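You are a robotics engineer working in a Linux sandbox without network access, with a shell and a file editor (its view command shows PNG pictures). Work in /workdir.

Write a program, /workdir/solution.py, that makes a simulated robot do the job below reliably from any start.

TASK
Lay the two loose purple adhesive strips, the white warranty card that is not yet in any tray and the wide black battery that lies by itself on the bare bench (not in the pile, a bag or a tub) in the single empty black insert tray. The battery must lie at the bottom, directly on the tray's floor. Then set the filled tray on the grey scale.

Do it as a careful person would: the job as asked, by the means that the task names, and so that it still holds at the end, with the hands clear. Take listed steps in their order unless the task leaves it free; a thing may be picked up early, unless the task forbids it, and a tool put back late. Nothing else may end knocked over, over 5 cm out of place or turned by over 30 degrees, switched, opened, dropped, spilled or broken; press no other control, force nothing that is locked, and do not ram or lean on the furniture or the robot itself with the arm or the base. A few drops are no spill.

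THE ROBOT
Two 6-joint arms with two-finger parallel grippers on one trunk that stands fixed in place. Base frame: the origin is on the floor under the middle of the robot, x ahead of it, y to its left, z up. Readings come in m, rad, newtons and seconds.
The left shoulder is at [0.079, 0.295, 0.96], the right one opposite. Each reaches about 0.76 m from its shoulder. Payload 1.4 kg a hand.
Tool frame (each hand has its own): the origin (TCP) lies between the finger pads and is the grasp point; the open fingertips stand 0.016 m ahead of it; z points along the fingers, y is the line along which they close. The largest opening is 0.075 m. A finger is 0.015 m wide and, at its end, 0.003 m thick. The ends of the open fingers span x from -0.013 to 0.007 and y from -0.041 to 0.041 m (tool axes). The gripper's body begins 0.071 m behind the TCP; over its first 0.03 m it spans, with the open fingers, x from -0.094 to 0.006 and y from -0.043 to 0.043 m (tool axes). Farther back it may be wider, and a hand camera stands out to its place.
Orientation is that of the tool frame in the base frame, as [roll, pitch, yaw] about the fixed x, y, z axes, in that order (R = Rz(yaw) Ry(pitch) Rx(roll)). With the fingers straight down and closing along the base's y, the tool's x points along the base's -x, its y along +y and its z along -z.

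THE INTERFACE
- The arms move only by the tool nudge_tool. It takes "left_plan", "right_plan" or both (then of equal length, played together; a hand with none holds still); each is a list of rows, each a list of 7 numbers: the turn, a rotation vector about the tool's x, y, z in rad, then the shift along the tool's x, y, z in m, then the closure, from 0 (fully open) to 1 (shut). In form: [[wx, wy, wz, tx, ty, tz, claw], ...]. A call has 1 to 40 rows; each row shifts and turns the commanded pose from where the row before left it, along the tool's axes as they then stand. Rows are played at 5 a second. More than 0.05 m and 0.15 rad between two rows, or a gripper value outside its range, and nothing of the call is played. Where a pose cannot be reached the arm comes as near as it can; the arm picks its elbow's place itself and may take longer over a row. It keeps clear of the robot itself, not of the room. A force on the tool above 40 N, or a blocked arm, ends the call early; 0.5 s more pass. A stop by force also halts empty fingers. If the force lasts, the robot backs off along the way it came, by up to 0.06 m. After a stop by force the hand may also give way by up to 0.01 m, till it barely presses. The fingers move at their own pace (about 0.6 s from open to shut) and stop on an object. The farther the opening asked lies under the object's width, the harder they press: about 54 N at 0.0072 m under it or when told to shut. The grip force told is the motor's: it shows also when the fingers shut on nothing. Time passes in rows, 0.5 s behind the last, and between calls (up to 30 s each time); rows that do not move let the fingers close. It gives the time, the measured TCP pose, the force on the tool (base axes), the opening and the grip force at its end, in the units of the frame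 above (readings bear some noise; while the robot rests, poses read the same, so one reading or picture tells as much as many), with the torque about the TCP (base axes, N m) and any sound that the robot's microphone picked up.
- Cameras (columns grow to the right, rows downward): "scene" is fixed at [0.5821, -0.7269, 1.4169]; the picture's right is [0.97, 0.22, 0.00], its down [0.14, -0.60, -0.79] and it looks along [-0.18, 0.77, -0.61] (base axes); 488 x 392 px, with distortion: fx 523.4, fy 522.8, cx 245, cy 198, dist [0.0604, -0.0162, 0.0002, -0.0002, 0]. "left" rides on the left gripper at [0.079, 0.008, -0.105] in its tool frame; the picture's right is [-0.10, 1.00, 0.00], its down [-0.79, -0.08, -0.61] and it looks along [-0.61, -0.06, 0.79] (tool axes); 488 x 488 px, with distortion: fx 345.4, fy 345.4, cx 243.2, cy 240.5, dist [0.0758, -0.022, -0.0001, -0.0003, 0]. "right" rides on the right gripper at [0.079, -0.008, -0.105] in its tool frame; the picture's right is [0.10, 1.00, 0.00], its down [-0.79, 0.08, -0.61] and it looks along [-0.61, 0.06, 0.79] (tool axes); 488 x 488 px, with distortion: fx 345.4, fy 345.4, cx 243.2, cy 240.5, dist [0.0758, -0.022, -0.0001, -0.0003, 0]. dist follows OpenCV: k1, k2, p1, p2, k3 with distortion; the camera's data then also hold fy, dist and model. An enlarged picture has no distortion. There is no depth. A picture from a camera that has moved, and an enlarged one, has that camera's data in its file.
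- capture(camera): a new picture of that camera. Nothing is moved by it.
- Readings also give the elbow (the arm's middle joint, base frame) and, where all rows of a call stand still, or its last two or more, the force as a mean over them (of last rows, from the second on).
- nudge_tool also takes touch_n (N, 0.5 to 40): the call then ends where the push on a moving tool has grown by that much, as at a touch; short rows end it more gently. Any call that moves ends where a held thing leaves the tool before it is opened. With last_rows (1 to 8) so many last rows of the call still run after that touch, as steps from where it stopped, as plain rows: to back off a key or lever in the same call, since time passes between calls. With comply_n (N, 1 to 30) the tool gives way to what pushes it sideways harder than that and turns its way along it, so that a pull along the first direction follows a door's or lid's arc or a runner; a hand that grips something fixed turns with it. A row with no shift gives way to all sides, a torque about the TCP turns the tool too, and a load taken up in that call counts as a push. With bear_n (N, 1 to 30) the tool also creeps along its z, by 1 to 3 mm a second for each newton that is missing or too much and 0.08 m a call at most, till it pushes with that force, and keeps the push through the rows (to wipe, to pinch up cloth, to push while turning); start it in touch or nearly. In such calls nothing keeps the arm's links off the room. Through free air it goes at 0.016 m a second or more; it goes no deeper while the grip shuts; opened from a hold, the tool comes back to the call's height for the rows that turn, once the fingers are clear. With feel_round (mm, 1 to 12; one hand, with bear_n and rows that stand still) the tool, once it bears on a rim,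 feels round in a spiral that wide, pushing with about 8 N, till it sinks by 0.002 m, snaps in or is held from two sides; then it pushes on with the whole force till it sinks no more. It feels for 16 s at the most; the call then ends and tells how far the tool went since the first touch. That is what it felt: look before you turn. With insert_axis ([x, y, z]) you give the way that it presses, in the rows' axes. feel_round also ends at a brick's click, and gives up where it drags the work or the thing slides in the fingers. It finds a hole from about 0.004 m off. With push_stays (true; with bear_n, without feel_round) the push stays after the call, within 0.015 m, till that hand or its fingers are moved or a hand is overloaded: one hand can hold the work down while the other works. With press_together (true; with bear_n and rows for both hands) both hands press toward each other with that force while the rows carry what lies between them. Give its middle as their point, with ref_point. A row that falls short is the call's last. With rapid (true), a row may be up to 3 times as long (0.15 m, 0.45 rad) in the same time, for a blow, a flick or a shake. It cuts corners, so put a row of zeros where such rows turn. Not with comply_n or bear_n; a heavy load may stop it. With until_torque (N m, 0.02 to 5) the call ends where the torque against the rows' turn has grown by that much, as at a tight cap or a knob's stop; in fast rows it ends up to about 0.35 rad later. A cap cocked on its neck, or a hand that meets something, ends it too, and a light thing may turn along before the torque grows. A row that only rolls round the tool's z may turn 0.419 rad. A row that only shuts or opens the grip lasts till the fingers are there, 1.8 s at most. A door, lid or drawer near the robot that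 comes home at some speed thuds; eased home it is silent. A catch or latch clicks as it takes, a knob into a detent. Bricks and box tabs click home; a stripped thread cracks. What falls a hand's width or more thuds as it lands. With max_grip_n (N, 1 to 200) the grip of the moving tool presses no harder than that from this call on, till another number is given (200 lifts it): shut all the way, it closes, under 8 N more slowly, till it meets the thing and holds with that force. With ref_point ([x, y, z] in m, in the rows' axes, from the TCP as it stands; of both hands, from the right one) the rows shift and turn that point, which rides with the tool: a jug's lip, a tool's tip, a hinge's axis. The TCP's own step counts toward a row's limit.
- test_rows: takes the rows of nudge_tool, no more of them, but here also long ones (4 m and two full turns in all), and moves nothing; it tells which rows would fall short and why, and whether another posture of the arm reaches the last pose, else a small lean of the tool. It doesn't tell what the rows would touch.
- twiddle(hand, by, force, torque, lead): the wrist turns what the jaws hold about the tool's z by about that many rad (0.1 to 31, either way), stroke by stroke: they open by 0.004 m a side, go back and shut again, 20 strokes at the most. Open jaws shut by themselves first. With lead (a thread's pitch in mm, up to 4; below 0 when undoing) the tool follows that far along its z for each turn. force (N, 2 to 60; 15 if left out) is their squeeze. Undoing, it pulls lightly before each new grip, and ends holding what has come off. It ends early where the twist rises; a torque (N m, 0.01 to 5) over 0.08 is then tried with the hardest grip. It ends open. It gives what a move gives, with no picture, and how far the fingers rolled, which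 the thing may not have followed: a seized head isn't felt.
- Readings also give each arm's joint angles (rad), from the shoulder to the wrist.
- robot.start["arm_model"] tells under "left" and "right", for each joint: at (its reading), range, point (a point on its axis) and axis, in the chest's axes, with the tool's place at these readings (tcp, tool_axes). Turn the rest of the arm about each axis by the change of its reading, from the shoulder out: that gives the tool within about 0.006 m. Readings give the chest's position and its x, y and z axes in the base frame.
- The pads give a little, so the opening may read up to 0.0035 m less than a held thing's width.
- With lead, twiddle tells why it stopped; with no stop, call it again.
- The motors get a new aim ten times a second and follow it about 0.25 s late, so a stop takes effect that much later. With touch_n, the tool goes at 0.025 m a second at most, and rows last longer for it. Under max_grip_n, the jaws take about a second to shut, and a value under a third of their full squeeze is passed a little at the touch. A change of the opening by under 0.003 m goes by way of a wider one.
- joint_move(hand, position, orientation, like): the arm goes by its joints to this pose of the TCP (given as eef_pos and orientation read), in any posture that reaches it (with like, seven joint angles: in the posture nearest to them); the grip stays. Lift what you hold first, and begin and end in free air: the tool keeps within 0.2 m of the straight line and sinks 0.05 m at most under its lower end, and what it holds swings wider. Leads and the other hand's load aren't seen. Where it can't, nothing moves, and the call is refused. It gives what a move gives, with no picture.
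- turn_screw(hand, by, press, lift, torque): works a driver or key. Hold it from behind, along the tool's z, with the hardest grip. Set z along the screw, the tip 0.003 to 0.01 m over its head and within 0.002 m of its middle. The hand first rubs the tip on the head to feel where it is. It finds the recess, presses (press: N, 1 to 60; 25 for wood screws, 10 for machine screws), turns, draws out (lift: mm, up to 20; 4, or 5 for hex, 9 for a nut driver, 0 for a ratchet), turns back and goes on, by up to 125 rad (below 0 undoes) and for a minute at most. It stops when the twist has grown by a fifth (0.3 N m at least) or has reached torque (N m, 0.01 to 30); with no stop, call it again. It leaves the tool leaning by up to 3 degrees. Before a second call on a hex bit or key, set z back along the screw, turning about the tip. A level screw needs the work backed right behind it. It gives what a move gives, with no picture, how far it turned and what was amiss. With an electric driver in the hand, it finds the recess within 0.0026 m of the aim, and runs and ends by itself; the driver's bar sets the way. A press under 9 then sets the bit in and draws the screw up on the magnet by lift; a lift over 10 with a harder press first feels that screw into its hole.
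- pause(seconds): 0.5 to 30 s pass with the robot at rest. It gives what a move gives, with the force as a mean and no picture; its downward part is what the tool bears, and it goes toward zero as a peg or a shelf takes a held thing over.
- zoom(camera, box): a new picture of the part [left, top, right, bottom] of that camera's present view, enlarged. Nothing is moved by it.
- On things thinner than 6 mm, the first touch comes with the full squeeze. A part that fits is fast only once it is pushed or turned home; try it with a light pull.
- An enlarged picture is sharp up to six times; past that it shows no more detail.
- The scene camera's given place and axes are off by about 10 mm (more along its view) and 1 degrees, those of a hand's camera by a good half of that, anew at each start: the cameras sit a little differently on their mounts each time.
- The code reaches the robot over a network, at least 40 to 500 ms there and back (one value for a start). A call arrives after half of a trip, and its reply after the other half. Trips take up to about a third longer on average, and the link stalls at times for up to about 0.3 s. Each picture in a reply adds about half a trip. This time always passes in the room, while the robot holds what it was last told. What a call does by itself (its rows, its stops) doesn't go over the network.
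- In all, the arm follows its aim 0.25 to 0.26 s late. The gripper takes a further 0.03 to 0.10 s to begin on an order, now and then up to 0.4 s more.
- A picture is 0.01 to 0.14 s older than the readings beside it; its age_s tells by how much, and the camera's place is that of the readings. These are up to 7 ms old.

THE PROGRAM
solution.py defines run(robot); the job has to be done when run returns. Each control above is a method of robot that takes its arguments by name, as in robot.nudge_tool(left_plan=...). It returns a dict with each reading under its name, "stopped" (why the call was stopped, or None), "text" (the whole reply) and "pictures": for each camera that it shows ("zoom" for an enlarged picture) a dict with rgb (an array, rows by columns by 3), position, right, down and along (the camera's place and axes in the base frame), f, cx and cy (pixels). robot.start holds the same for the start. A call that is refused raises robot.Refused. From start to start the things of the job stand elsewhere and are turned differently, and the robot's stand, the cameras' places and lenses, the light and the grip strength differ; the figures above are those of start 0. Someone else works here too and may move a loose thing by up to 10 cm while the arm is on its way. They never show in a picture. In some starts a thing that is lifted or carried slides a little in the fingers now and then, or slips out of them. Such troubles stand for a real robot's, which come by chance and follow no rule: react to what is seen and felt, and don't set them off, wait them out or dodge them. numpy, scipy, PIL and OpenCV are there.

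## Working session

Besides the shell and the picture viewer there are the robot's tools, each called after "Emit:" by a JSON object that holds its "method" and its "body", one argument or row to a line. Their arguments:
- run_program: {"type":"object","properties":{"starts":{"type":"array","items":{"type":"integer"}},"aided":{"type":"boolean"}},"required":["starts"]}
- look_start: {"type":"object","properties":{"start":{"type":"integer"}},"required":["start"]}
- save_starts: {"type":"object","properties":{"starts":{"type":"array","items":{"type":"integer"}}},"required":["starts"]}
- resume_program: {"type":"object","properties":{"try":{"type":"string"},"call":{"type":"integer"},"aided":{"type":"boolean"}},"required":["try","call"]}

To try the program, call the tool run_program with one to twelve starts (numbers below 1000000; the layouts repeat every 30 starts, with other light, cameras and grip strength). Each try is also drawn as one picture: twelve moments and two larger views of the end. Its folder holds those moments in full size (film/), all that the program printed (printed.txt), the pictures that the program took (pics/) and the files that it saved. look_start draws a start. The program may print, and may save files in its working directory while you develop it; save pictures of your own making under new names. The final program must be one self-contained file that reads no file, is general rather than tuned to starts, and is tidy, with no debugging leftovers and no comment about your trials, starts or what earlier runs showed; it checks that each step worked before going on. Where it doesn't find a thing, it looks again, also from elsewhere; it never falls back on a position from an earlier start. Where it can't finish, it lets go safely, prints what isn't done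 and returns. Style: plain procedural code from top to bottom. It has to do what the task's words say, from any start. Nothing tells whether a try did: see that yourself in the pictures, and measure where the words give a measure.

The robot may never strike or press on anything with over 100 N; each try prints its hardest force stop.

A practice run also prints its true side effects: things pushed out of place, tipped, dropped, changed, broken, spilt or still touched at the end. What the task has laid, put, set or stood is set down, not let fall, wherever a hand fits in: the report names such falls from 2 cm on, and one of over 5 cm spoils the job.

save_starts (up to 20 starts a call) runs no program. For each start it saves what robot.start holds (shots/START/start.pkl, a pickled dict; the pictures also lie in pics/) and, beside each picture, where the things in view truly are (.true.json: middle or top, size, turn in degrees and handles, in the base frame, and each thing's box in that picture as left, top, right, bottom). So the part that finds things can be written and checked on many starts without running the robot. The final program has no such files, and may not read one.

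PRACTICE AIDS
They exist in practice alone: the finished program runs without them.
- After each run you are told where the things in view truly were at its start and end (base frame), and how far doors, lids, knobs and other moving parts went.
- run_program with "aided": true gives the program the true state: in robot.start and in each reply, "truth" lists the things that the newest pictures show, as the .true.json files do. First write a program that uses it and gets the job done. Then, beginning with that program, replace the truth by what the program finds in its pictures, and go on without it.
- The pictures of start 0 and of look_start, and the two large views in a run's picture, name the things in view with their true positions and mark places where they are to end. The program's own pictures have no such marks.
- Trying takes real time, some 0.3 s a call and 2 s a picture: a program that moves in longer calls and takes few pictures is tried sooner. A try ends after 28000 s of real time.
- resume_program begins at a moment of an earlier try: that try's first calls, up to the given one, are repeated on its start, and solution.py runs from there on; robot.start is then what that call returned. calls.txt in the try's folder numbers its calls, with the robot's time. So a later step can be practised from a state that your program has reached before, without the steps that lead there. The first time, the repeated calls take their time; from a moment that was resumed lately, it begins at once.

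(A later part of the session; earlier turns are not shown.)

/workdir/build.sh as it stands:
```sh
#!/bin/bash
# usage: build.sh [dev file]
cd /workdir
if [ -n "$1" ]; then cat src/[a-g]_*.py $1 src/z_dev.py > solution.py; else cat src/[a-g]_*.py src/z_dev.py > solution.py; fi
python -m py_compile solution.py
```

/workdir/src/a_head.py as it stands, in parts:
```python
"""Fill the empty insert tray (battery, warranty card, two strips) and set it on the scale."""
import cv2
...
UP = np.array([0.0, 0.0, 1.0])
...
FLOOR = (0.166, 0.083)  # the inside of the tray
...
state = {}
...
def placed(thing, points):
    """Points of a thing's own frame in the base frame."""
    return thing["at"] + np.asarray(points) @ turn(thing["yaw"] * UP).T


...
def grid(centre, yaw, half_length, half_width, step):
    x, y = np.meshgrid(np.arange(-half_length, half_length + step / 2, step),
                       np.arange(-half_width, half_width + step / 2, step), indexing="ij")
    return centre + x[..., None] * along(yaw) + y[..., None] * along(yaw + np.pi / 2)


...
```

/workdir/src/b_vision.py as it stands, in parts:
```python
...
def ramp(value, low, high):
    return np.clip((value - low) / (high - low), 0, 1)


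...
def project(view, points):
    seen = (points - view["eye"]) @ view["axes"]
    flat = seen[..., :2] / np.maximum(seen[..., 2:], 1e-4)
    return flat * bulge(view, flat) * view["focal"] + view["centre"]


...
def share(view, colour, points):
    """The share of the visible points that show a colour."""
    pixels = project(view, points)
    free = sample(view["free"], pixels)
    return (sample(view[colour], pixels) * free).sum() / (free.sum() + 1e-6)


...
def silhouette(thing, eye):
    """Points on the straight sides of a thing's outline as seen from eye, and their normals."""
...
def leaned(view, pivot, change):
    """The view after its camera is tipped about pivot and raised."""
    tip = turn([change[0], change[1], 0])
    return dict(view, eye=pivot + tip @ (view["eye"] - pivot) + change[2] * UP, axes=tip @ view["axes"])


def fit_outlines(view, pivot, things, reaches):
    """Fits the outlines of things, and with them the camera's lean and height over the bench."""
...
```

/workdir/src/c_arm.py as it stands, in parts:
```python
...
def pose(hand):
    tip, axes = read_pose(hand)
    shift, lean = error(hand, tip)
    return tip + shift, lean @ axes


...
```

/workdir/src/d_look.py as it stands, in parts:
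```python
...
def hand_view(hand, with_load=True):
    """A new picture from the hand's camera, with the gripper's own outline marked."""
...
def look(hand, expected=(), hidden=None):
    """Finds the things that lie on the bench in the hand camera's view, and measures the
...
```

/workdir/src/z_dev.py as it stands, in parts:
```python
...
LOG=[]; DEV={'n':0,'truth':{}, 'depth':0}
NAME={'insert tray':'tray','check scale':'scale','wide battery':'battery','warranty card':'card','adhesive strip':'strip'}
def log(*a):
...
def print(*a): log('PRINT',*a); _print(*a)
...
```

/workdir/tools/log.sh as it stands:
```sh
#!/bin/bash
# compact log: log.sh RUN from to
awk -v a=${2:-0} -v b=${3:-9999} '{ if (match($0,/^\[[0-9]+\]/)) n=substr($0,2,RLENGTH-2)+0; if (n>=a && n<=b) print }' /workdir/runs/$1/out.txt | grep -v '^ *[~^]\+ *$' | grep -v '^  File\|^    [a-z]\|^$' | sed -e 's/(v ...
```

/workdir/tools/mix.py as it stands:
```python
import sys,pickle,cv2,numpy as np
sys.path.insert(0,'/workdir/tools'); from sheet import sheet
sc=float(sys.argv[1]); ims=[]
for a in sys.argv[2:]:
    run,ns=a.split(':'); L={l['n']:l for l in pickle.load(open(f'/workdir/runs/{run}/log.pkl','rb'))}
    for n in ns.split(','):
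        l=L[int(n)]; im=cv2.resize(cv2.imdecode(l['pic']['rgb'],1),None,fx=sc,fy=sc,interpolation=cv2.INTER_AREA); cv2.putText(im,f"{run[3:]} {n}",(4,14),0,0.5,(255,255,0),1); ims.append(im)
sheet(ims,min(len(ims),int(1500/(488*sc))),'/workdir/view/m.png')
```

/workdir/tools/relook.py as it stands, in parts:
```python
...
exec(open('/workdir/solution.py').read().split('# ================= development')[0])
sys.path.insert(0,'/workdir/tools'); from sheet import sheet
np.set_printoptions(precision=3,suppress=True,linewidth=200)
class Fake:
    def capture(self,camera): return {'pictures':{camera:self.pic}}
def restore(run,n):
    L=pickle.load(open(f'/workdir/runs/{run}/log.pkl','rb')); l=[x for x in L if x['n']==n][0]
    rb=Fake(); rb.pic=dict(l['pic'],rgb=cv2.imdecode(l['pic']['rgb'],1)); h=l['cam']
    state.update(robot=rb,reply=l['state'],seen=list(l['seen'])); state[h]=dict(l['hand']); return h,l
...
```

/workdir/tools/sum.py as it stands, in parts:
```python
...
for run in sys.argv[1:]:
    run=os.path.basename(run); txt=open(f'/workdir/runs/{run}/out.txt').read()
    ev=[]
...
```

```bash
cd /workdir && echo ==36; tools/log.sh 039_start36 168 180 150 | grep -v "find\|TRUTH"; echo ==38; tools/log.sh 039_start38 166 176 150 | grep -v "find\|TRUTH"; echo ==34; tools/log.sh 039_start34 115 225 170 | grep  "pick\|TRUTH\|count\|curled\|left_b\|stand_by" | sed 's/batt\[[^]]*\] y-*[0-9]* t[0-9]*//; s/card.*//'; echo ==31; tools/log.sh 039_start31 113 175 170 | grep  "pick\|TRUTH\|count\|curled" | sed 's/batt\[[^]]*\] y-*[0-9]* t[0-9]*//; s/card.*//'
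```

```text
==36
[168] < look (<tray .327,.123 y138 s1.05 m0.93 v1.0>)) lean=[ 0.1 -0.7] sag=-1.9 h=148
[170] < look (<scale .547,-.189 y296 s0.98 m1.00 v0.9>)) lean=[-0.4 -0.2] sag=3.6 h=157
[170] < plan_carry (-1 .834 .262 [.547,-.189,.760] -.265) 
[173] < look (<scale .544,-.193 y296 s0.98 m1.00 v0.5>)) lean=[0.1 0. ] sag=3.3 h=101
[176] < look ()) lean=[0.1 0. ] sag=3.3 h=61
[176] < try_berth ([.544,-.193,.760] <scale .544,-.193 y296 s0.98 m1.00 v0.5>) 
[178] < look (<tray .325,.123 y138 s1.06 m0.90 v1.0>)) lean=[-0.3 -0.5] sag=-1.2 h=147
[178] > take_tray (right -1 .834 .262)
==38
[167] < look (<tray .368,.073 y135 s1.07 m0.98 v1.0>)) lean=[ 0.7 -2.2] sag=0.7 h=154
[169] < look (<scale .623,-.273 y256 s0.89 m1.00 v0.9>)) lean=[ 0.9 -3.3] sag=4.1 h=158
[169] < plan_carry (1 .780 .349 [.623,-.273,.760] 1.793) 
[171] < look (<scale .616,-.267 y257 s0.89 m1.00 v0.4>)) lean=[ 0.7 -2.6] sag=2.1 h=102
[173] < look ()) lean=[ 0.7 -2.6] sag=2.1 h=57
[173] < try_berth ([.616,-.267,.760] <scale .616,-.267 y257 s0.89 m1.00 v0.4>) 
[175] < look (<tray .367,.074 y135 s1.08 m0.99 v1.0>)) lean=[ 0.7 -2.2] sag=0.1 h=151
[175] > take_tray (right 1 .780 .349)
==34
[115] < count_inside (1 None) 
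[117] > pick (left <strip .577,.135 y37 s1.03 m0.98 v1.0> .384 6)
[140] < stand_by True 
[145] < left_behind False tip=[.576,.132,.036] Fz=-2.0 w=.0429 g=1
[145] < pick = True 
 TRUTH  stri[0.57,.142,.785] stri[.383,.125,.767] 
 TRUTH  stri[0.55,.139,0.76] stri[.383,.125,.767] 
[158] < count_inside (1 None) 
[160] > pick (left <strip .550,.129 y83 s1.05 m1.00 v1.0> .244 6)
[175] < stand_by True 
[180] < left_behind False tip=[.556,.133,.035] Fz=-0.7 w=.0447 g=0
[180] < pick = True 
 TRUTH  stri[.551,.139,.802] stri[.383,.125,.767] 
 TRUTH  stri[.407,0.1,.767] stri[.382,.123,.767] 
[194] < count_inside (1 None) 
[223] < find_curled None 
 TRUTH  stri[.407,0.1,.767] stri[.382,.123,.767] 
==31
[114] > pick (left <strip .543,.111 y41 s0.94 m0.84 v1.0> .384 6)
[131] < pick = True 
 TRUTH  stri[.535,.109,.801] stri[0.35,.089,.767] 
 TRUTH  stri[.368,.068,.767] stri[.345,.092,.767] 
[145] < count_inside (1 None) 
[174] < find_curled None 
 TRUTH  stri[.368,.068,.767] stri[.345,.092,.767] 
```

```bash
cd /workdir && tools/log.sh 039_start30 324 347 150 | grep -v "find" | head; tools/log.sh 039_start30 274 275 250 | grep TRUTH;  python tools/mix.py 0.75 039_start30:269,298 039_start41:197,199 039_start34:194 039_start31:145 039_start36:173,176
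```

```text
[324] < grips True tip=[.410,-.123,.044] Fz=-2.3 w=.0078 g=42
[325] < grips True tip=[.392,-.095,.045] Fz=-2.1 w=.0078 g=42
[330] < go False MISS tip=[.387,-.071,.048] Fz=-0.7 w=.0078 g=42
[330] < grips True tip=[.387,-.071,.048] Fz=-0.7 w=.0078 g=42
[330] PRINT Stopped: the way to the scale is blocked. Not done: tray on the scale.
[342] < touch_down None tip=[.368,-.089,.004] Fz=0.3 w=.0077 g=43
[347] END cpu 49 batt[.452,-.087,.764] y-173 t0 stri[.471,-0.08,.767] stri[.438,-.087,.767] card[.458,-0.09,.767] tray[0.45,-.089,.767] y-174 t0
 TRUTH batt[.359,.078,.764] y-45 t0 stri[.348,.087,.767] stri[.373,.066,.767] card[0.36,.084,.767] tray[.361,.078,.767] y-45 t0
```

View /workdir/view/m.png

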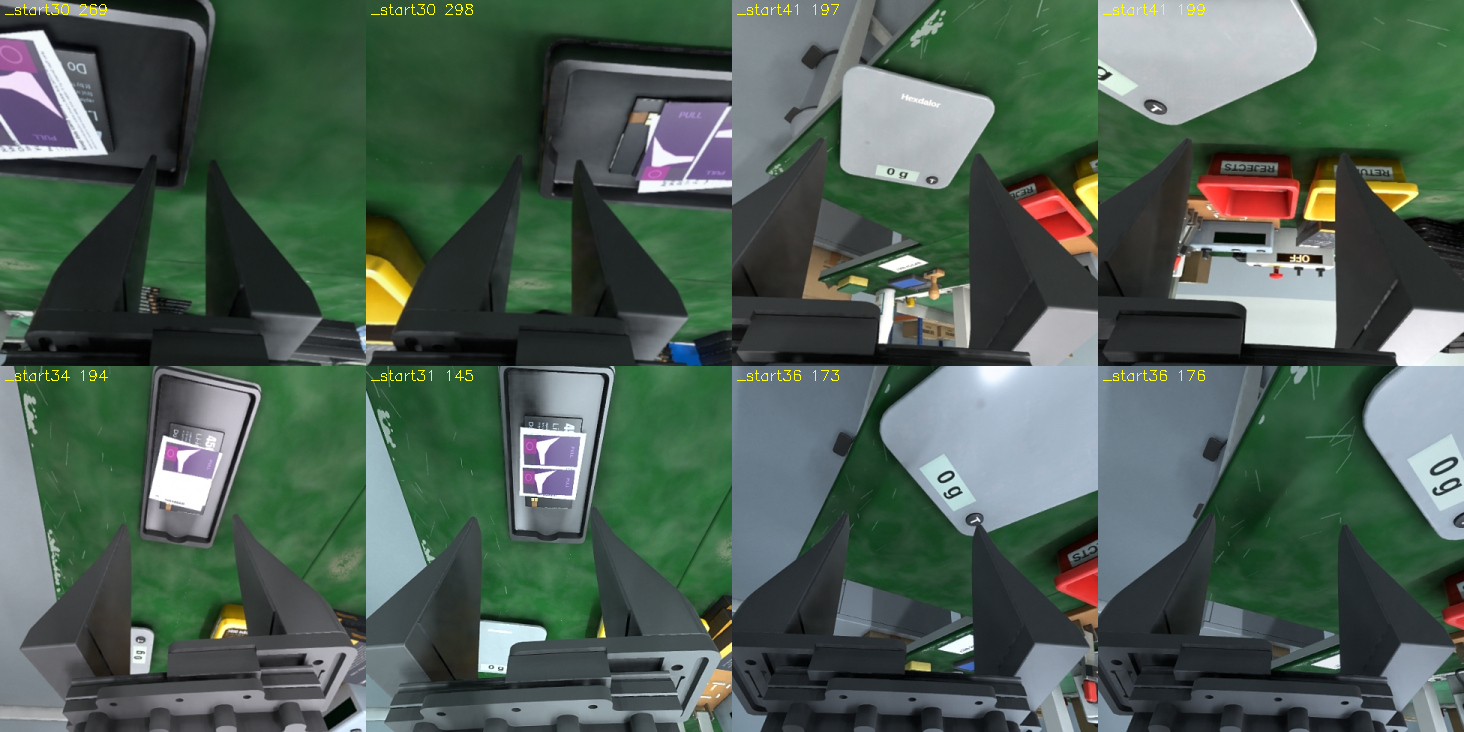

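```bash
cd /workdir && cat > /tmp/t.py <<'EOF'
import sys,re,glob,os; sys.path.insert(0,'/workdir/tools')
from relook import *
h,l=restore('039_start41',199); v=hand_view(h); tip,_=pose(h); sc=[t for t in l['seen'] if t['kind']=='scale'][0]
im=v['rgb'].astype(np.uint8).copy()
for p in project(v,placed(sc,silhouette(sc,v['eye'])[0])): cv2.circle(im,tuple(int(x) for x in p.clip(-99,999)),1,(255,255,0),-1)
for re_ in ((45,18,9,5,3),(12,7,5,3)):
    ch,(f,)=fit_outlines(v,tip,[sc],re_); print(f['at'],np.degrees(ch[:2]),ch[2],f['match'],f['shown'])
    if re_[0]==45:
        for p in project(leaned(v,tip,ch),placed(f,silhouette(f,v['eye'])[0])): cv2.circle(im,tuple(int(x) for x in p.clip(-99,999)),1,(255,0,0),-1)
cv2.imwrite('/workdir/view/m.png',im[...,::-1])
for run in sorted(glob.glob('/workdir/runs/039_*')+glob.glob('/workdir/runs/037_*')):
    txt=open(run+'/out.txt').read(); run=os.path.basename(run); out=[]
    for n in re.findall(r'\[(\d+)\] *< count_inside',txt):
        h,l=restore(run,int(n)); state[h]['errors']=[]; v,things=look(h); t=[t for t in things if t['kind']=='tray']
        if not t: continue
        t=t[0]; T=[u for u in l['truth'] if u['name']=='insert tray' and u['centre'][1]<0.4][0]
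        k=sum(np.linalg.norm(np.subtract(u['centre'],T['centre'])[:2])<0.06 for u in l['truth'] if u['name']=='adhesive strip')
        pts=grid(t['at']+0.006*UP,t['yaw'],*np.divide(FLOOR,2),0.001)
        soft=cv2.GaussianBlur(v['rgb'],(0,0),0.8); viol=(np.minimum(soft[...,0],soft[...,2])-soft[...,1])/(soft[...,1]+20)
        v['p2']=ramp(((soft[...,0]+soft[...,2])/2-soft[...,1])/(soft[...,1]+20),0.08,0.16)
        out.append(f"{k}:{share(v,'purple',pts):.3f}/{share(v,'p2',pts):.3f}")
    print(run[4:],' '.join(out[1:]))
EOF
python /tmp/t.py; cat > dev/x15.py <<'EOF'

def run(robot):
    p=robot.capture(camera='right')['pictures']['right']; cv2.imwrite('a.png',p['rgb'][...,::-1])
    p=robot.zoom(camera='scene',box=[60,90,260,250])['pictures']['zoom']; cv2.imwrite('b.png',p['rgb'][...,::-1])
EOF
./build.sh dev/x15.py
```

```text
[ 0.658 -0.328  0.76 ] [0.003 0.587] -0.0015091869085046476 1.0 0.38
[ 0.658 -0.328  0.76 ] [0.009 0.586] -0.001507443407792679 1.0 0.38
start25 0:0.000/0.000
start26 0:0.000/0.000 0:0.000/0.000 1:0.088/0.092 2:0.185/0.189
start27 0:0.000/0.000 0:0.000/0.000 1:0.107/0.104 2:0.166/0.161
start28 0:0.000/0.000 0:0.000/0.000 1:0.079/0.099 2:0.177/0.193
start30 0:0.000/0.000 1:0.105/0.100 1:0.102/0.098 2:0.206/0.198
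start31 0:0.000/0.000 1:0.056/0.093 2:0.130/0.188
start32 0:0.000/0.000 0:0.000/0.000 1:0.102/0.092 2:0.207/0.186
start33 0:0.000/0.000 1:0.100/0.098 2:0.204/0.201
start34 0:0.000/0.000 1:0.099/0.098 1:0.095/0.095 2:0.099/0.098
start35 0:0.000/0.000 1:0.102/0.093 2:0.210/0.193
start36 0:0.000/0.000 1:0.089/0.111 2:0.182/0.209
start37 0:0.000/0.000 1:0.089/0.091 2:0.192/0.191
start38 0:0.000/0.000 1:0.103/0.102 2:0.193/0.194
start39 0:0.000/0.000 1:0.087/0.090 2:0.182/0.185
start40 0:0.000/0.000 1:0.092/0.092 2:0.202/0.199
start41 0:0.000/0.000 1:0.099/0.098 2:0.209/0.203
```

Emit:
{"method": "resume_program", "body": {
  "try": "039_start30",
  "call": 274
}}

```text
start 30: the program ran to its end; ended at 525 s after 2 calls; force stops 0; side effects: insert is still touched; picture: runs/040_start30/film.png
truly, at the start (base frame, m): wide battery middle [0.481, -0.057, 0.762], turned -45.0 degrees; insert top [0.359, 0.079, 0.762], turned -45.0 degrees; adhesive strip middle [0.534, 0.11, 0.76], its own corners [[0.503, 0.104, 0.76], [0.522, 0.08, 0.76], [0.565, 0.116, 0.76], [0.546, 0.139, 0.76]], 100% lying open; adhesive strip middle [0.569, 0.081, 0.76], its own corners [[0.54, 0.07, 0.76], [0.562, 0.05, 0.76], [0.599, 0.093, 0.76], [0.576, 0.112, 0.76]], 100% lying open; warranty card middle [0.488, 0.163, 0.76], its own corners [[0.44, 0.156, 0.76], [0.489, 0.114, 0.76], [0.536, 0.17, 0.76], [0.487, 0.211, 0.76]], 100% lying open; insert tray middle [0.361, 0.078, 0.767], turned -45.0 degrees; check scale middle [0.574, -0.218, 0.769], turned -52.0 degrees; check scale tare button middle [0.557, -0.297, 0.779], slid to -0.0 (shut 0.0, open 0.002); returns tub middle [0.661, 0.011, 0.785], turned -45.0 degrees; phone battery middle [0.645,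 0.027, 0.765], turned 45.0 degrees; phone battery middle [0.677, -0.006, 0.765], turned 46.0 degrees; phone battery middle [0.566, 0.37, 0.821], turned -173.0 degrees; phone battery middle [0.568, 0.37, 0.816], turned -170.0 degrees; phone battery middle [0.567, 0.366, 0.807], turned -165.0 degrees; phone battery middle [0.569, 0.369, 0.812], turned -169.0 degrees; phone battery middle [0.571, 0.367, 0.803], turned -164.0 degrees
truly, at the end (base frame, m): wide battery middle [0.359, 0.078, 0.764], turned -45.0 degrees; insert top [0.359, 0.08, 0.762], turned -45.0 degrees; adhesive strip middle [0.348, 0.087, 0.767], its own corners [[0.319, 0.076, 0.767], [0.341, 0.056, 0.767], [0.378, 0.097, 0.767], [0.356, 0.117, 0.767]], 100% lying open; adhesive strip middle [0.373, 0.066, 0.767], its own corners [[0.402, 0.076, 0.768], [0.38, 0.096, 0.768], [0.343, 0.055, 0.767], [0.365, 0.035, 0.767]], 100% lying open; warranty card middle [0.36, 0.084, 0.767], its own corners [[0.347, 0.131, 0.766], [0.313, 0.077, 0.766], [0.373, 0.038, 0.767], [0.408, 0.092, 0.766]], 100% lying open; insert tray middle [0.361, 0.078, 0.767], turned -45.0 degrees; check scale middle [0.574, -0.218, 0.769], turned -52.0 degrees; short battery middle [0.567, 0.421, 0.821], turned -81.0 degrees; phone battery middle [0.566, 0.37, 0.821], turned -173.0 degrees; phone battery middle [0.573, 0.403, 0.825], turned -89.0 degrees; short battery middle [0.564, 0.419, 0.807], turned -75.0 degrees; phone battery middle [0.568, 0.37, 0.816], turned -170.0 degrees; phone battery middle [0.569, 0.369, 0.812], turned -169.0 degrees; phone battery middle [0.567, 0.366, 0.807], turned -165.0 degrees; phone battery middle [0.571, 0.357, 0.776], turned -151.0 degrees; phone battery middle [0.571, 0.358, 0.771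], turned -150.0 degrees
truly, parts that move: check scale tare button slides from 0 (shut) to 2 (open) mm: -0 at the start, -0 to -0 on the way, -0 at the end
EXC
```

```bash
cd /workdir && python - <<'EOF'
import cv2,numpy as np
ims=[cv2.imread('view/m.png'),cv2.imread('runs/040_start30/a.png'),cv2.imread('runs/040_start30/b.png')]
ims=[cv2.resize(i,(int(i.shape[1]*440/i.shape[0]),440)) for i in ims]
cv2.imwrite('view/m.png',np.hstack(ims))
EOF
```

```text
[ WARN:0@0.015] global loadsave.cpp:275 findDecoder imread_('runs/040_start30/a.png'): can't open/read file: check file path/integrity
[ WARN:0@0.015] global loadsave.cpp:275 findDecoder imread_('runs/040_start30/b.png'): can't open/read file: check file path/integrity
Traceback (most recent call last):
  File "<stdin>", line 3, in <module>
AttributeError: 'NoneType' object has no attribute 'shape'
```

View /workdir/view/m.png

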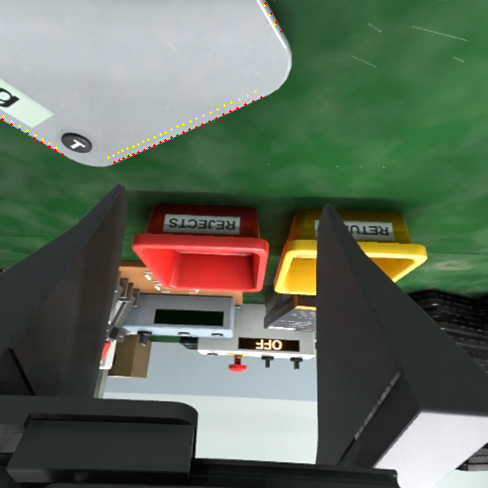

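```bash
cd /workdir && ls && wc -l src/*.py && cat build.sh && cat src/a_head.py src/b_vision.py
```

```text
__pycache__
build.sh
dev
pics
runs
shots
solution.py
src
start0
tools
view
  114 src/a_head.py
  300 src/b_vision.py
  189 src/c_arm.py
  207 src/d_look.py
  260 src/e_fill.py
  197 src/f_weigh.py
   30 src/g_run.py
   68 src/z_dev.py
 1365 total
#!/bin/bash
# usage: build.sh [dev file]
cd /workdir
if [ -n "$1" ]; then cat src/[a-g]_*.py $1 src/z_dev.py > solution.py; else cat src/[a-g]_*.py src/z_dev.py > solution.py; fi
python -m py_compile solution.py
"""Fill the empty insert tray (battery, warranty card, two strips) and set it on the scale."""
import cv2
import numpy as np
from scipy.optimize import least_squares
from scipy.spatial.transform import Rotation

BENCH = 0.76
UP = np.array([0.0, 0.0, 1.0])
OTHER = {"left": "right", "right": "left"}

# Of each thing: length, width, height of its top, height of its lower edge, corner radius.
SHAPE = {
    "tray": (0.187, 0.100, 0.013, 0.0, 0.012),
    "scale": (0.170, 0.160, 0.018, 0.013, 0.024),
    "battery": (0.098, 0.056, 0.004, 0.0, 0.005),
    "card": (0.072, 0.064, 0.0, 0.0, 0.004),
    "strip": (0.056, 0.030, 0.0, 0.0, 0.004),
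}
FLOOR = (0.166, 0.083)  # the inside of the tray
RIM = 0.004  # how far inside the tray's outline the top of its rim lies
FLANGE = 0.002  # by which the tray's foot stands out beyond its walls
BUTTON = np.array([0.063, 0.0514, 0.018])  # the scale's tare button, in the scale's frame

# How well a patch of a picture must match a thing to count as one.
LEAST = {"tray": 0.55, "scale": 0.45, "battery": 0.7, "card": 0.6, "strip": 0.55}

# The point between the fingertips, in the tool frame. All poses below are of this point.
TIP = np.array([0.003, 0.0, 0.016])
WIDE = 0.075
BITE = 0.002  # how far ahead of that point the fingertips meet a thing's edge

# The openings at which the fingers hold and free each thing, and how far it then stands out
# ahead of the fingertips and above them.
PINCH = {"battery": 0.045, "card": 0.046, "strip": 0.045}
RELEASE = {"battery": 0.064, "card": 0.069, "strip": 0.063}
HELD = {"battery": (0.053, 0.003), "card": (0.044, 0.02), "strip": (0.023, 0.02)}
CARRY = 0.035

# The openings between which the fingers read when they hold a stiff thing.
GRIPPED = {"battery": (0.051, 0.059), "tray": (0.002, 0.014)}

# The tray is carried by an end wall: how far that is from its middle, the opening with which
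# the fingers straddle it, and how high it is lifted.
WALL = 0.087
STRADDLE = 0.028
LIFT = 0.044

state = {}


class Unfinished(Exception):
    """The job cannot be taken further."""


# ---------------------------------------------------------------- geometry

def turn(vector):
    return cv2.Rodrigues(np.asarray(vector, float))[0]


def turn_between(a, b):
    """The rotation vector, in the axes of a, that takes a to b."""
    return Rotation.from_matrix(a.T @ b).as_rotvec()


def along(angle):
    return np.array([np.cos(angle), np.sin(angle), 0.0])


def wrapped(angle, period=2 * np.pi):
    return (angle + period / 2) % period - period / 2


def at_height(point, height):
    return np.array([point[0], point[1], BENCH + height])


def attitude(heading, tilt):
    """Fingers down and closing level, leaning by tilt toward heading."""
    return turn(heading * UP) @ turn([0, -tilt, 0]) @ np.diag([-1.0, 1.0, -1.0])


def local(thing, points):
    """Points in the frame of a thing, whose x runs along its length."""
    return (points - thing["at"]) @ turn(thing["yaw"] * UP)


def placed(thing, points):
    """Points of a thing's own frame in the base frame."""
    return thing["at"] + np.asarray(points) @ turn(thing["yaw"] * UP).T


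def box(thing, half_length, half_width, low, high):
    """The corners of a box round the middle of a thing."""
    return placed(thing, [[x, y, z] for x in (-half_length, half_length) for y in (-half_width, half_width)
                          for z in (low, high)])


def grid(centre, yaw, half_length, half_width, step):
    x, y = np.meshgrid(np.arange(-half_length, half_length + step / 2, step),
                       np.arange(-half_width, half_width + step / 2, step), indexing="ij")
    return centre + x[..., None] * along(yaw) + y[..., None] * along(yaw + np.pi / 2)


def top_of(thing):
    """Points all over a thing, one to a square millimetre."""
    return grid(thing["at"], thing["yaw"], *np.divide(SHAPE[thing["kind"]][:2], 2), 0.001).reshape(-1, 3)


def outside(thing, points):
    """How far points lie outside the outline of a thing, seen from above."""
    return (np.abs(local(thing, points)[..., :2]) - np.array(SHAPE[thing["kind"]][:2]) / 2).max(-1)


# ---------------------------------------------------------------- pictures

def greenness(rgb):
    return (rgb[..., 1] - np.maximum(rgb[..., 0], rgb[..., 2])) / (rgb[..., 1] + 20)


def ramp(value, low, high):
    return np.clip((value - low) / (high - low), 0, 1)


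def view_of(picture):
    """A picture with its camera, and how much each pixel looks like the bench or a thing."""
    rgb = picture["rgb"].astype(np.float32)
    soft = cv2.GaussianBlur(rgb, (0, 0), 0.8)
    green = ramp(greenness(soft), 0.06, 0.17)
    level = np.median(soft[..., 1][green > 0.9]) if (green > 0.9).sum() > 500 else 85.0
    low, high = soft.min(-1), soft.max(-1)
    violet = (np.minimum(soft[..., 0], soft[..., 2]) - soft[..., 1]) / (soft[..., 1] + 20)
    purple = ramp(violet, 0.04, 0.12)
    white = ramp(cv2.dilate(low, np.ones((3, 3))) / level, 1.2, 1.5) * ramp(low / (high + 1), 0.55, 0.7)
    vivid = (1 - green) * (1 - purple) * ramp(high - low, 60, 90)
    plain = (1 - green) * (1 - purple) - vivid
    return {
        "rgb": rgb,
        "eye": np.array(picture["position"], float),
        "axes": np.array([picture["right"], picture["down"], picture["along"]], float).T,
        "focal": np.array([picture["f"], picture.get("fy", picture["f"])]),
        "centre": np.array([picture["cx"], picture["cy"]]),
        "bend": picture.get("dist", (0, 0))[:2],
        "free": np.ones(green.shape, np.float32),
        "green": green,
        "purple": purple,
        "vivid": vivid,
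        "dark": (1 - green) * ramp(high / level, 1.35, 0.75),
        "tray": 1 - green - vivid,
        "battery": plain * (1 - 0.2 * white),
        "scale": plain * ramp(low / (high + 1), 0.55, 0.7) * ramp(high / level, 0.7, 1.0),
        "card": white * (1 - purple),
        "strip": np.maximum(purple, white),
    }


def bulge(view, flat):
    square = np.minimum((flat ** 2).sum(-1, keepdims=True), 2.0)
    return 1 + view["bend"][0] * square + view["bend"][1] * square ** 2


def project(view, points):
    seen = (points - view["eye"]) @ view["axes"]
    flat = seen[..., :2] / np.maximum(seen[..., 2:], 1e-4)
    return flat * bulge(view, flat) * view["focal"] + view["centre"]


def ray(view, pixel):
    flat = bent = (pixel - view["centre"]) / view["focal"]
    for _ in range(5):
        flat = bent / bulge(view, flat)
    return view["axes"] @ np.r_[flat, 1.0]


def sample(image, pixels):
    """The image at a 2-D array of pixel places; zero beyond its border."""
    pixels = np.clip(pixels, -9, 9999).astype(np.float32)
    return cv2.remap(image.astype(np.float32), pixels[..., 0], pixels[..., 1], cv2.INTER_LINEAR)


def hide(view, corners):
    """Marks the part of a view that a convex body covers."""
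    pixels = project(view, corners).clip(-3000, 3000).astype(np.int32)
    hull = cv2.convexHull(pixels)
    cv2.fillConvexPoly(view["free"], hull, 0)
    cv2.polylines(view["free"], [hull], True, 0, 9)


def share(view, colour, points):
    """The share of the visible points that show a colour."""
    pixels = project(view, points)
    free = sample(view["free"], pixels)
    return (sample(view[colour], pixels) * free).sum() / (free.sum() + 1e-6)


# ---------------------------------------------------------------- finding things

def dark_rim(view, tray):
    points = top_of(tray)
    return share(view, "dark", points[None, outside(tray, points) > -0.014] + 0.007 * UP)


def candidates(view, kind, centre, radius, least):
    """Rectangles of a thing's size and colour with green bench round them, best first.
    Less of it need be in view where it lies as it was last seen."""
    length, width, height, under, _ = SHAPE[kind]
    step = 0.002 if length < 0.1 else 0.003
    half = round((radius + length / 2 + 0.012) / step)
    points = grid(at_height(centre, (height + under) / 2), 0, half * step, half * step, step)
    pixels = project(view, points)
    reach = points - view["eye"]
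    free = sample(view["free"], pixels) * (-reach[..., 2] > 0.4 * np.linalg.norm(reach, axis=-1))
    layers = np.dstack([sample(view[kind], pixels) * free, sample(view["green"], pixels) * free, free])

    def total(image, margin):
        size = [int((side + 2 * margin) / step / 2) * 2 + 1 for side in (width, length)]
        return cv2.boxFilter(image, -1, size, normalize=False, borderType=cv2.BORDER_CONSTANT), size[0] * size[1]

    known = [(thing["yaw"], ramp(np.linalg.norm(points[..., :2] - thing["at"][:2], axis=-1), 0.035, 0))
             for thing in state["seen"] if thing["kind"] == kind][:3]
    best = np.zeros(free.shape, np.float32)
    best_yaw = np.zeros(free.shape, np.float32)
    slack = 0.002 + length / 60
    for degrees in range(0, 180, 4):
        matrix = cv2.getRotationMatrix2D((half, half), -degrees, 1)
        turned = cv2.warpAffine(layers.astype(np.float32), matrix, free.shape)
        inner = total(turned, -slack / 2)[0]
        (near, near_area), (far, far_area) = total(turned, slack), total(turned, slack + 0.006)
        ring = far - near
        both = np.dstack([inner[..., 0] / (inner[..., 2] + 3) * ring[..., 1] / (ring[..., 2] + 1),
                          ring[..., 2] / (far_area - near_area)])
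        score, visible = cv2.split(cv2.warpAffine(both, matrix, free.shape, flags=cv2.WARP_INVERSE_MAP | cv2.INTER_LINEAR))
        expected = np.zeros(free.shape)
        for yaw, nearness in known:
            if abs(wrapped(np.radians(degrees) - yaw, np.pi)) < 0.2:
                expected = np.maximum(expected, nearness)
        score *= ramp(visible + 0.25 * (expected > 0), 0.4, 0.55) * (0.9 + 0.1 * visible) * (1 + 0.1 * expected)
        best_yaw[score > best] = np.radians(degrees)
        best = np.maximum(best, score)
    best[np.linalg.norm(points[..., :2] - centre[:2], axis=-1) > radius] = 0
    found = []
    while best.max() > least and len(found) < 3:
        index = np.unravel_index(best.argmax(), best.shape)
        thing = {"kind": kind, "at": at_height(points[index], 0), "yaw": float(best_yaw[index]),
                 "score": float(best[index])}
        found.append(thing)
        best[outside(thing, points) < width / 4] = 0
    return [thing for thing in found if kind != "tray" or dark_rim(view, thing) > 0.15]


def silhouette(thing, eye):
    """Points on the straight sides of a thing's outline as seen from eye, and their normals."""
    length, width, height, under, corner = SHAPE[thing["kind"]]
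    inset = FLANGE if thing["kind"] == "tray" else 0
    eye = local(thing, eye)
    points, normals = [], []
    for side in range(4):
        normal, tangent = along(side * np.pi / 2), along((side + 1) * np.pi / 2)
        out, span = (width / 2, length / 2) if side % 2 else (length / 2, width / 2)
        upper = (out - inset - eye @ normal) / (eye[2] - height) > (out - eye @ normal) / (eye[2] - under)
        middle = normal * (out - inset) + height * UP if upper else normal * out + under * UP
        for offset in np.linspace(corner - span, span - corner, int(np.clip(span / 0.002, 8, 25))):
            points.append(middle + offset * tangent)
            normals.append(normal)
    return np.array(points), np.array(normals)


def edges(view, thing, model, reach):
    """Searches across a thing's outline for the place where its colour ends. Gives for each
    point whether that was found, whether it is in view, its pixel and the way across."""
    points, normals = model
    pixels = project(view, placed(thing, points))
    tangent = project(view, placed(thing, points + 1e-3 * np.cross(normals, UP))) - pixels
    across = tangent[:, ::-1] * [1, -1] / (np.linalg.norm(tangent, axis=1, keepdims=True) + 1e-9)
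    across *= np.sign(((project(view, placed(thing, points + 1e-3 * normals)) - pixels) * across).sum(1))[:, None]
    steps = np.arange(-reach - 4, reach + 4.1, 0.5)
    lines = pixels[:, None] + steps[:, None] * across[:, None]
    window = np.lib.stride_tricks.sliding_window_view
    alike = window(sample(view[thing["kind"]], lines), 17, axis=1)
    free = window(sample(view["free"], lines), 17, axis=1).min(-1) > 0.99
    fall = (alike[..., :7].mean(-1) - alike[..., 10:].mean(-1)) * free
    best = (fall - 0.3 * np.abs(steps[8:-8]) / reach).argmax(1)
    rows = np.arange(len(points))
    piece = window(sample(view["rgb"], lines), 17, axis=1)[rows, best]
    inner, change = piece[..., :3].mean(-1), piece[..., -3:].mean(-1) - piece[..., :3].mean(-1)
    mix = np.einsum("nck,nc->nk", piece - inner[..., None], change) / ((change ** 2).sum(1)[:, None] + 1e-6)
    offset = steps[best + 8] + 0.5 * (8.5 - mix.clip(0, 1).sum(1))
    return fall[rows, best] > 0.45, free[:, free.shape[1] // 2], pixels + offset[:, None] * across, across


def leaned(view, pivot, change):
    """The view after its camera is tipped about pivot and raised."""
    tip = turn([change[0], change[1], 0])
    return dict(view, eye=pivot + tip @ (view["eye"] - pivot) + change[2] * UP, axes=tip @ view["axes"])


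def fit_outlines(view, pivot, things, reaches):
    """Fits the outlines of things, and with them the camera's lean and height over the bench."""
    first = np.r_[0, 0, 0, np.ravel([[*thing["at"][:2], thing["yaw"]] for thing in things])]
    spread = np.r_[0.03, 0.03, 0.005, [0.01, 0.01, 0.2] * len(things)]
    models = [silhouette(thing, view["eye"]) for thing in things]

    def moved(x):
        return [dict(thing, at=at_height(own, 0), yaw=own[2]) for thing, own in zip(things, x[3:].reshape(-1, 3))]

    def gaps(x):
        camera = leaned(view, pivot, x)
        return [((project(camera, placed(thing, model[0])) - pixels) * across).sum(1) * found
                for thing, model, (found, _, pixels, across) in zip(moved(x), models, seen)]

    def misfit(x):
        soft = max(1.0, reach / 4)
        return np.r_[soft * np.arcsinh(np.concatenate(gaps(x)) / soft), (x - first) / spread]

    x = first
    for reach in reaches:
        seen = [edges(leaned(view, pivot, x), thing, model, min(reach, round(250 * SHAPE[thing["kind"]][0])))
                for thing, model in zip(moved(x), models)]
        x = least_squares(misfit, x, x_scale=spread, max_nfev=20).x
    fitted = moved(x)
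    for thing, gap, (found, shown, _, _) in zip(fitted, gaps(x), seen):
        thing["match"] = (found & shown & (np.abs(gap) < 1.5)).sum() / max(shown.sum(), 12)
        thing["shown"] = shown.mean()
    return x[:3], fitted


def fit(view, pivot, things):
    """Fits by a wide search. As that is drawn off by what touches a thing, a poor fit is tried anew from close by."""
    fits = [fit_outlines(view, pivot, things, (45, 18, 9, 5, 3))]
    if min(thing["match"] for thing in fits[0][1]) < 0.8:
        fits.append(fit_outlines(view, pivot, things, (12, 7, 5, 3)))
    return max(fits, key=lambda fit: np.mean([thing["match"] for thing in fit[1]]) - 2 * np.linalg.norm(fit[0][:2]))


def face_front(view, pivot, scale):
    """Turns a sighting of the scale by quarter turns till its dark digits and button are in front."""
    change, (fitted,) = fit(view, pivot, [scale])

    def darkness(quarters):
        turned = dict(fitted, yaw=fitted["yaw"] + quarters * np.pi / 2)
        front = grid(placed(turned, [0.059, 0.02, BUTTON[2]]), turned["yaw"], 0.014, 0.042, 0.001)
        pixels = project(leaned(view, pivot, change), front)
        light = sample(view["rgb"][..., 1], pixels)
        free = sample(view["free"], pixels) > 0.99
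        return ((light < 0.7 * np.percentile(light, 75)) * free * (1 - sample(view["green"], pixels))).mean()

    second, best = sorted((darkness(quarters), quarters) for quarters in range(4))[-2:]
    return dict(scale, yaw=scale["yaw"] + best[1] * np.pi / 2, faced=best[0] > 0.02 + 1.5 * second[0])


def fine_print(view, points):
    """What is printed on a grid of points, as if seen from straight above."""
    pixels = project(view, points)
    free = sample(view["free"], pixels)
    light = np.log(sample(view["rgb"][..., 1], pixels) + 30) * free
    sharp, dull = (cv2.GaussianBlur(light, (0, 0), s) / (cv2.GaussianBlur(free, (0, 0), s) + 1e-3) for s in (0.7, 2))
    return np.tanh(20 * (sharp - dull) * free)


def with_print(view, thing):
    """A thing together with what is printed on it, by millimetres."""
    length, width, height = SHAPE[thing["kind"]][:3]
    margin = 0.003 if thing["kind"] == "card" else -0.003
    points = grid(at_height(thing["at"], height), thing["yaw"], length / 2 + margin, width / 2 + margin, 0.001)
    return dict(thing, print=fine_print(view, points))


def by_print(view, thing, centre, reach):
    """The place within reach of centre that is most like a thing's print, or None."""
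    half = round(1000 * reach) + len(thing["print"]) // 2
    grain = np.random.default_rng(0).normal(0, 0.2, (2 * half + 1, 2 * half + 1)).astype(np.float32)
    sightings = []
    for height in (0.005, 0.013):
        whole = fine_print(view, grid(at_height(centre, height), 0, half / 1000, half / 1000, 0.001))
        for degrees in range(0, 360, 2):
            turned = cv2.warpAffine(whole, cv2.getRotationMatrix2D((half, half), -degrees, 1), whole.shape)
            scores = cv2.matchTemplate(turned + grain, thing["print"], cv2.TM_CCOEFF_NORMED)
            _, score, _, corner = cv2.minMaxLoc(scores)
            frame = {"at": at_height(centre, 0), "yaw": np.radians(degrees)}
            middle = (corner[::-1] + np.array(thing["print"].shape) // 2 - half) / 1000
            sightings.append(dict(thing, at=placed(frame, [*middle, 0]), yaw=frame["yaw"], score=score, askew=True))
    best = max(sightings, key=lambda sighting: sighting["score"])
    return best if best["score"] > (0.5 if thing["kind"] == "strip" else 0.42) else None


def by_walls(view, centre, reach):
    """The tray within reach of centre, known by its dark walls whatever it stands on, or None."""
    points = grid(at_height(centre, 0.025), 0, reach + 0.11, reach + 0.11, 0.002)
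    pixels = project(view, points)
    dark = (sample(view["dark"], pixels) - 0.4) * sample(view["free"], pixels)
    sightings = []
    for yaw in np.radians(np.arange(0, 180, 3)):
        tray = {"kind": "tray", "at": points[55, 55], "yaw": yaw, "askew": True}
        distance = outside(tray, points[:111, :111])
        walls, beyond = np.abs(distance + 0.006) < 0.006, np.abs(distance - 0.006) < 0.005
        pattern = (walls / walls.sum() - beyond / beyond.sum()).astype(np.float32)
        _, score, _, (column, row) = cv2.minMaxLoc(cv2.matchTemplate(dark, pattern, cv2.TM_CCORR))
        sightings.append(dict(tray, at=at_height(points[row + 55, column + 55], 0), score=score))
    best = max(sightings, key=lambda sighting: sighting["score"])
    return best if best["score"] > 0.21 else None


def overhang(view, tray):
    """The points of a sheet that lies over the tray's rim or close by it, beyond the floor."""
    points = grid(tray["at"] + 0.01 * UP, tray["yaw"], 0.2, 0.15, 0.001)
    distance = outside(tray, points)
    sheet = sample(view["strip"] * view["free"], project(view, points)) > 0.5
    sheet = cv2.morphologyEx(sheet.astype(np.uint8), cv2.MORPH_CLOSE, np.ones((3, 3))) * (distance > -RIM)
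    count, labels = cv2.connectedComponents(cv2.morphologyEx(sheet, cv2.MORPH_OPEN, np.ones((9, 9))))
    for label in range(1, count):
        blob = labels == label
        if distance[blob].min() < 0.015 and 150 < blob.sum() < 6000:
            return points[blob]
    return None
```

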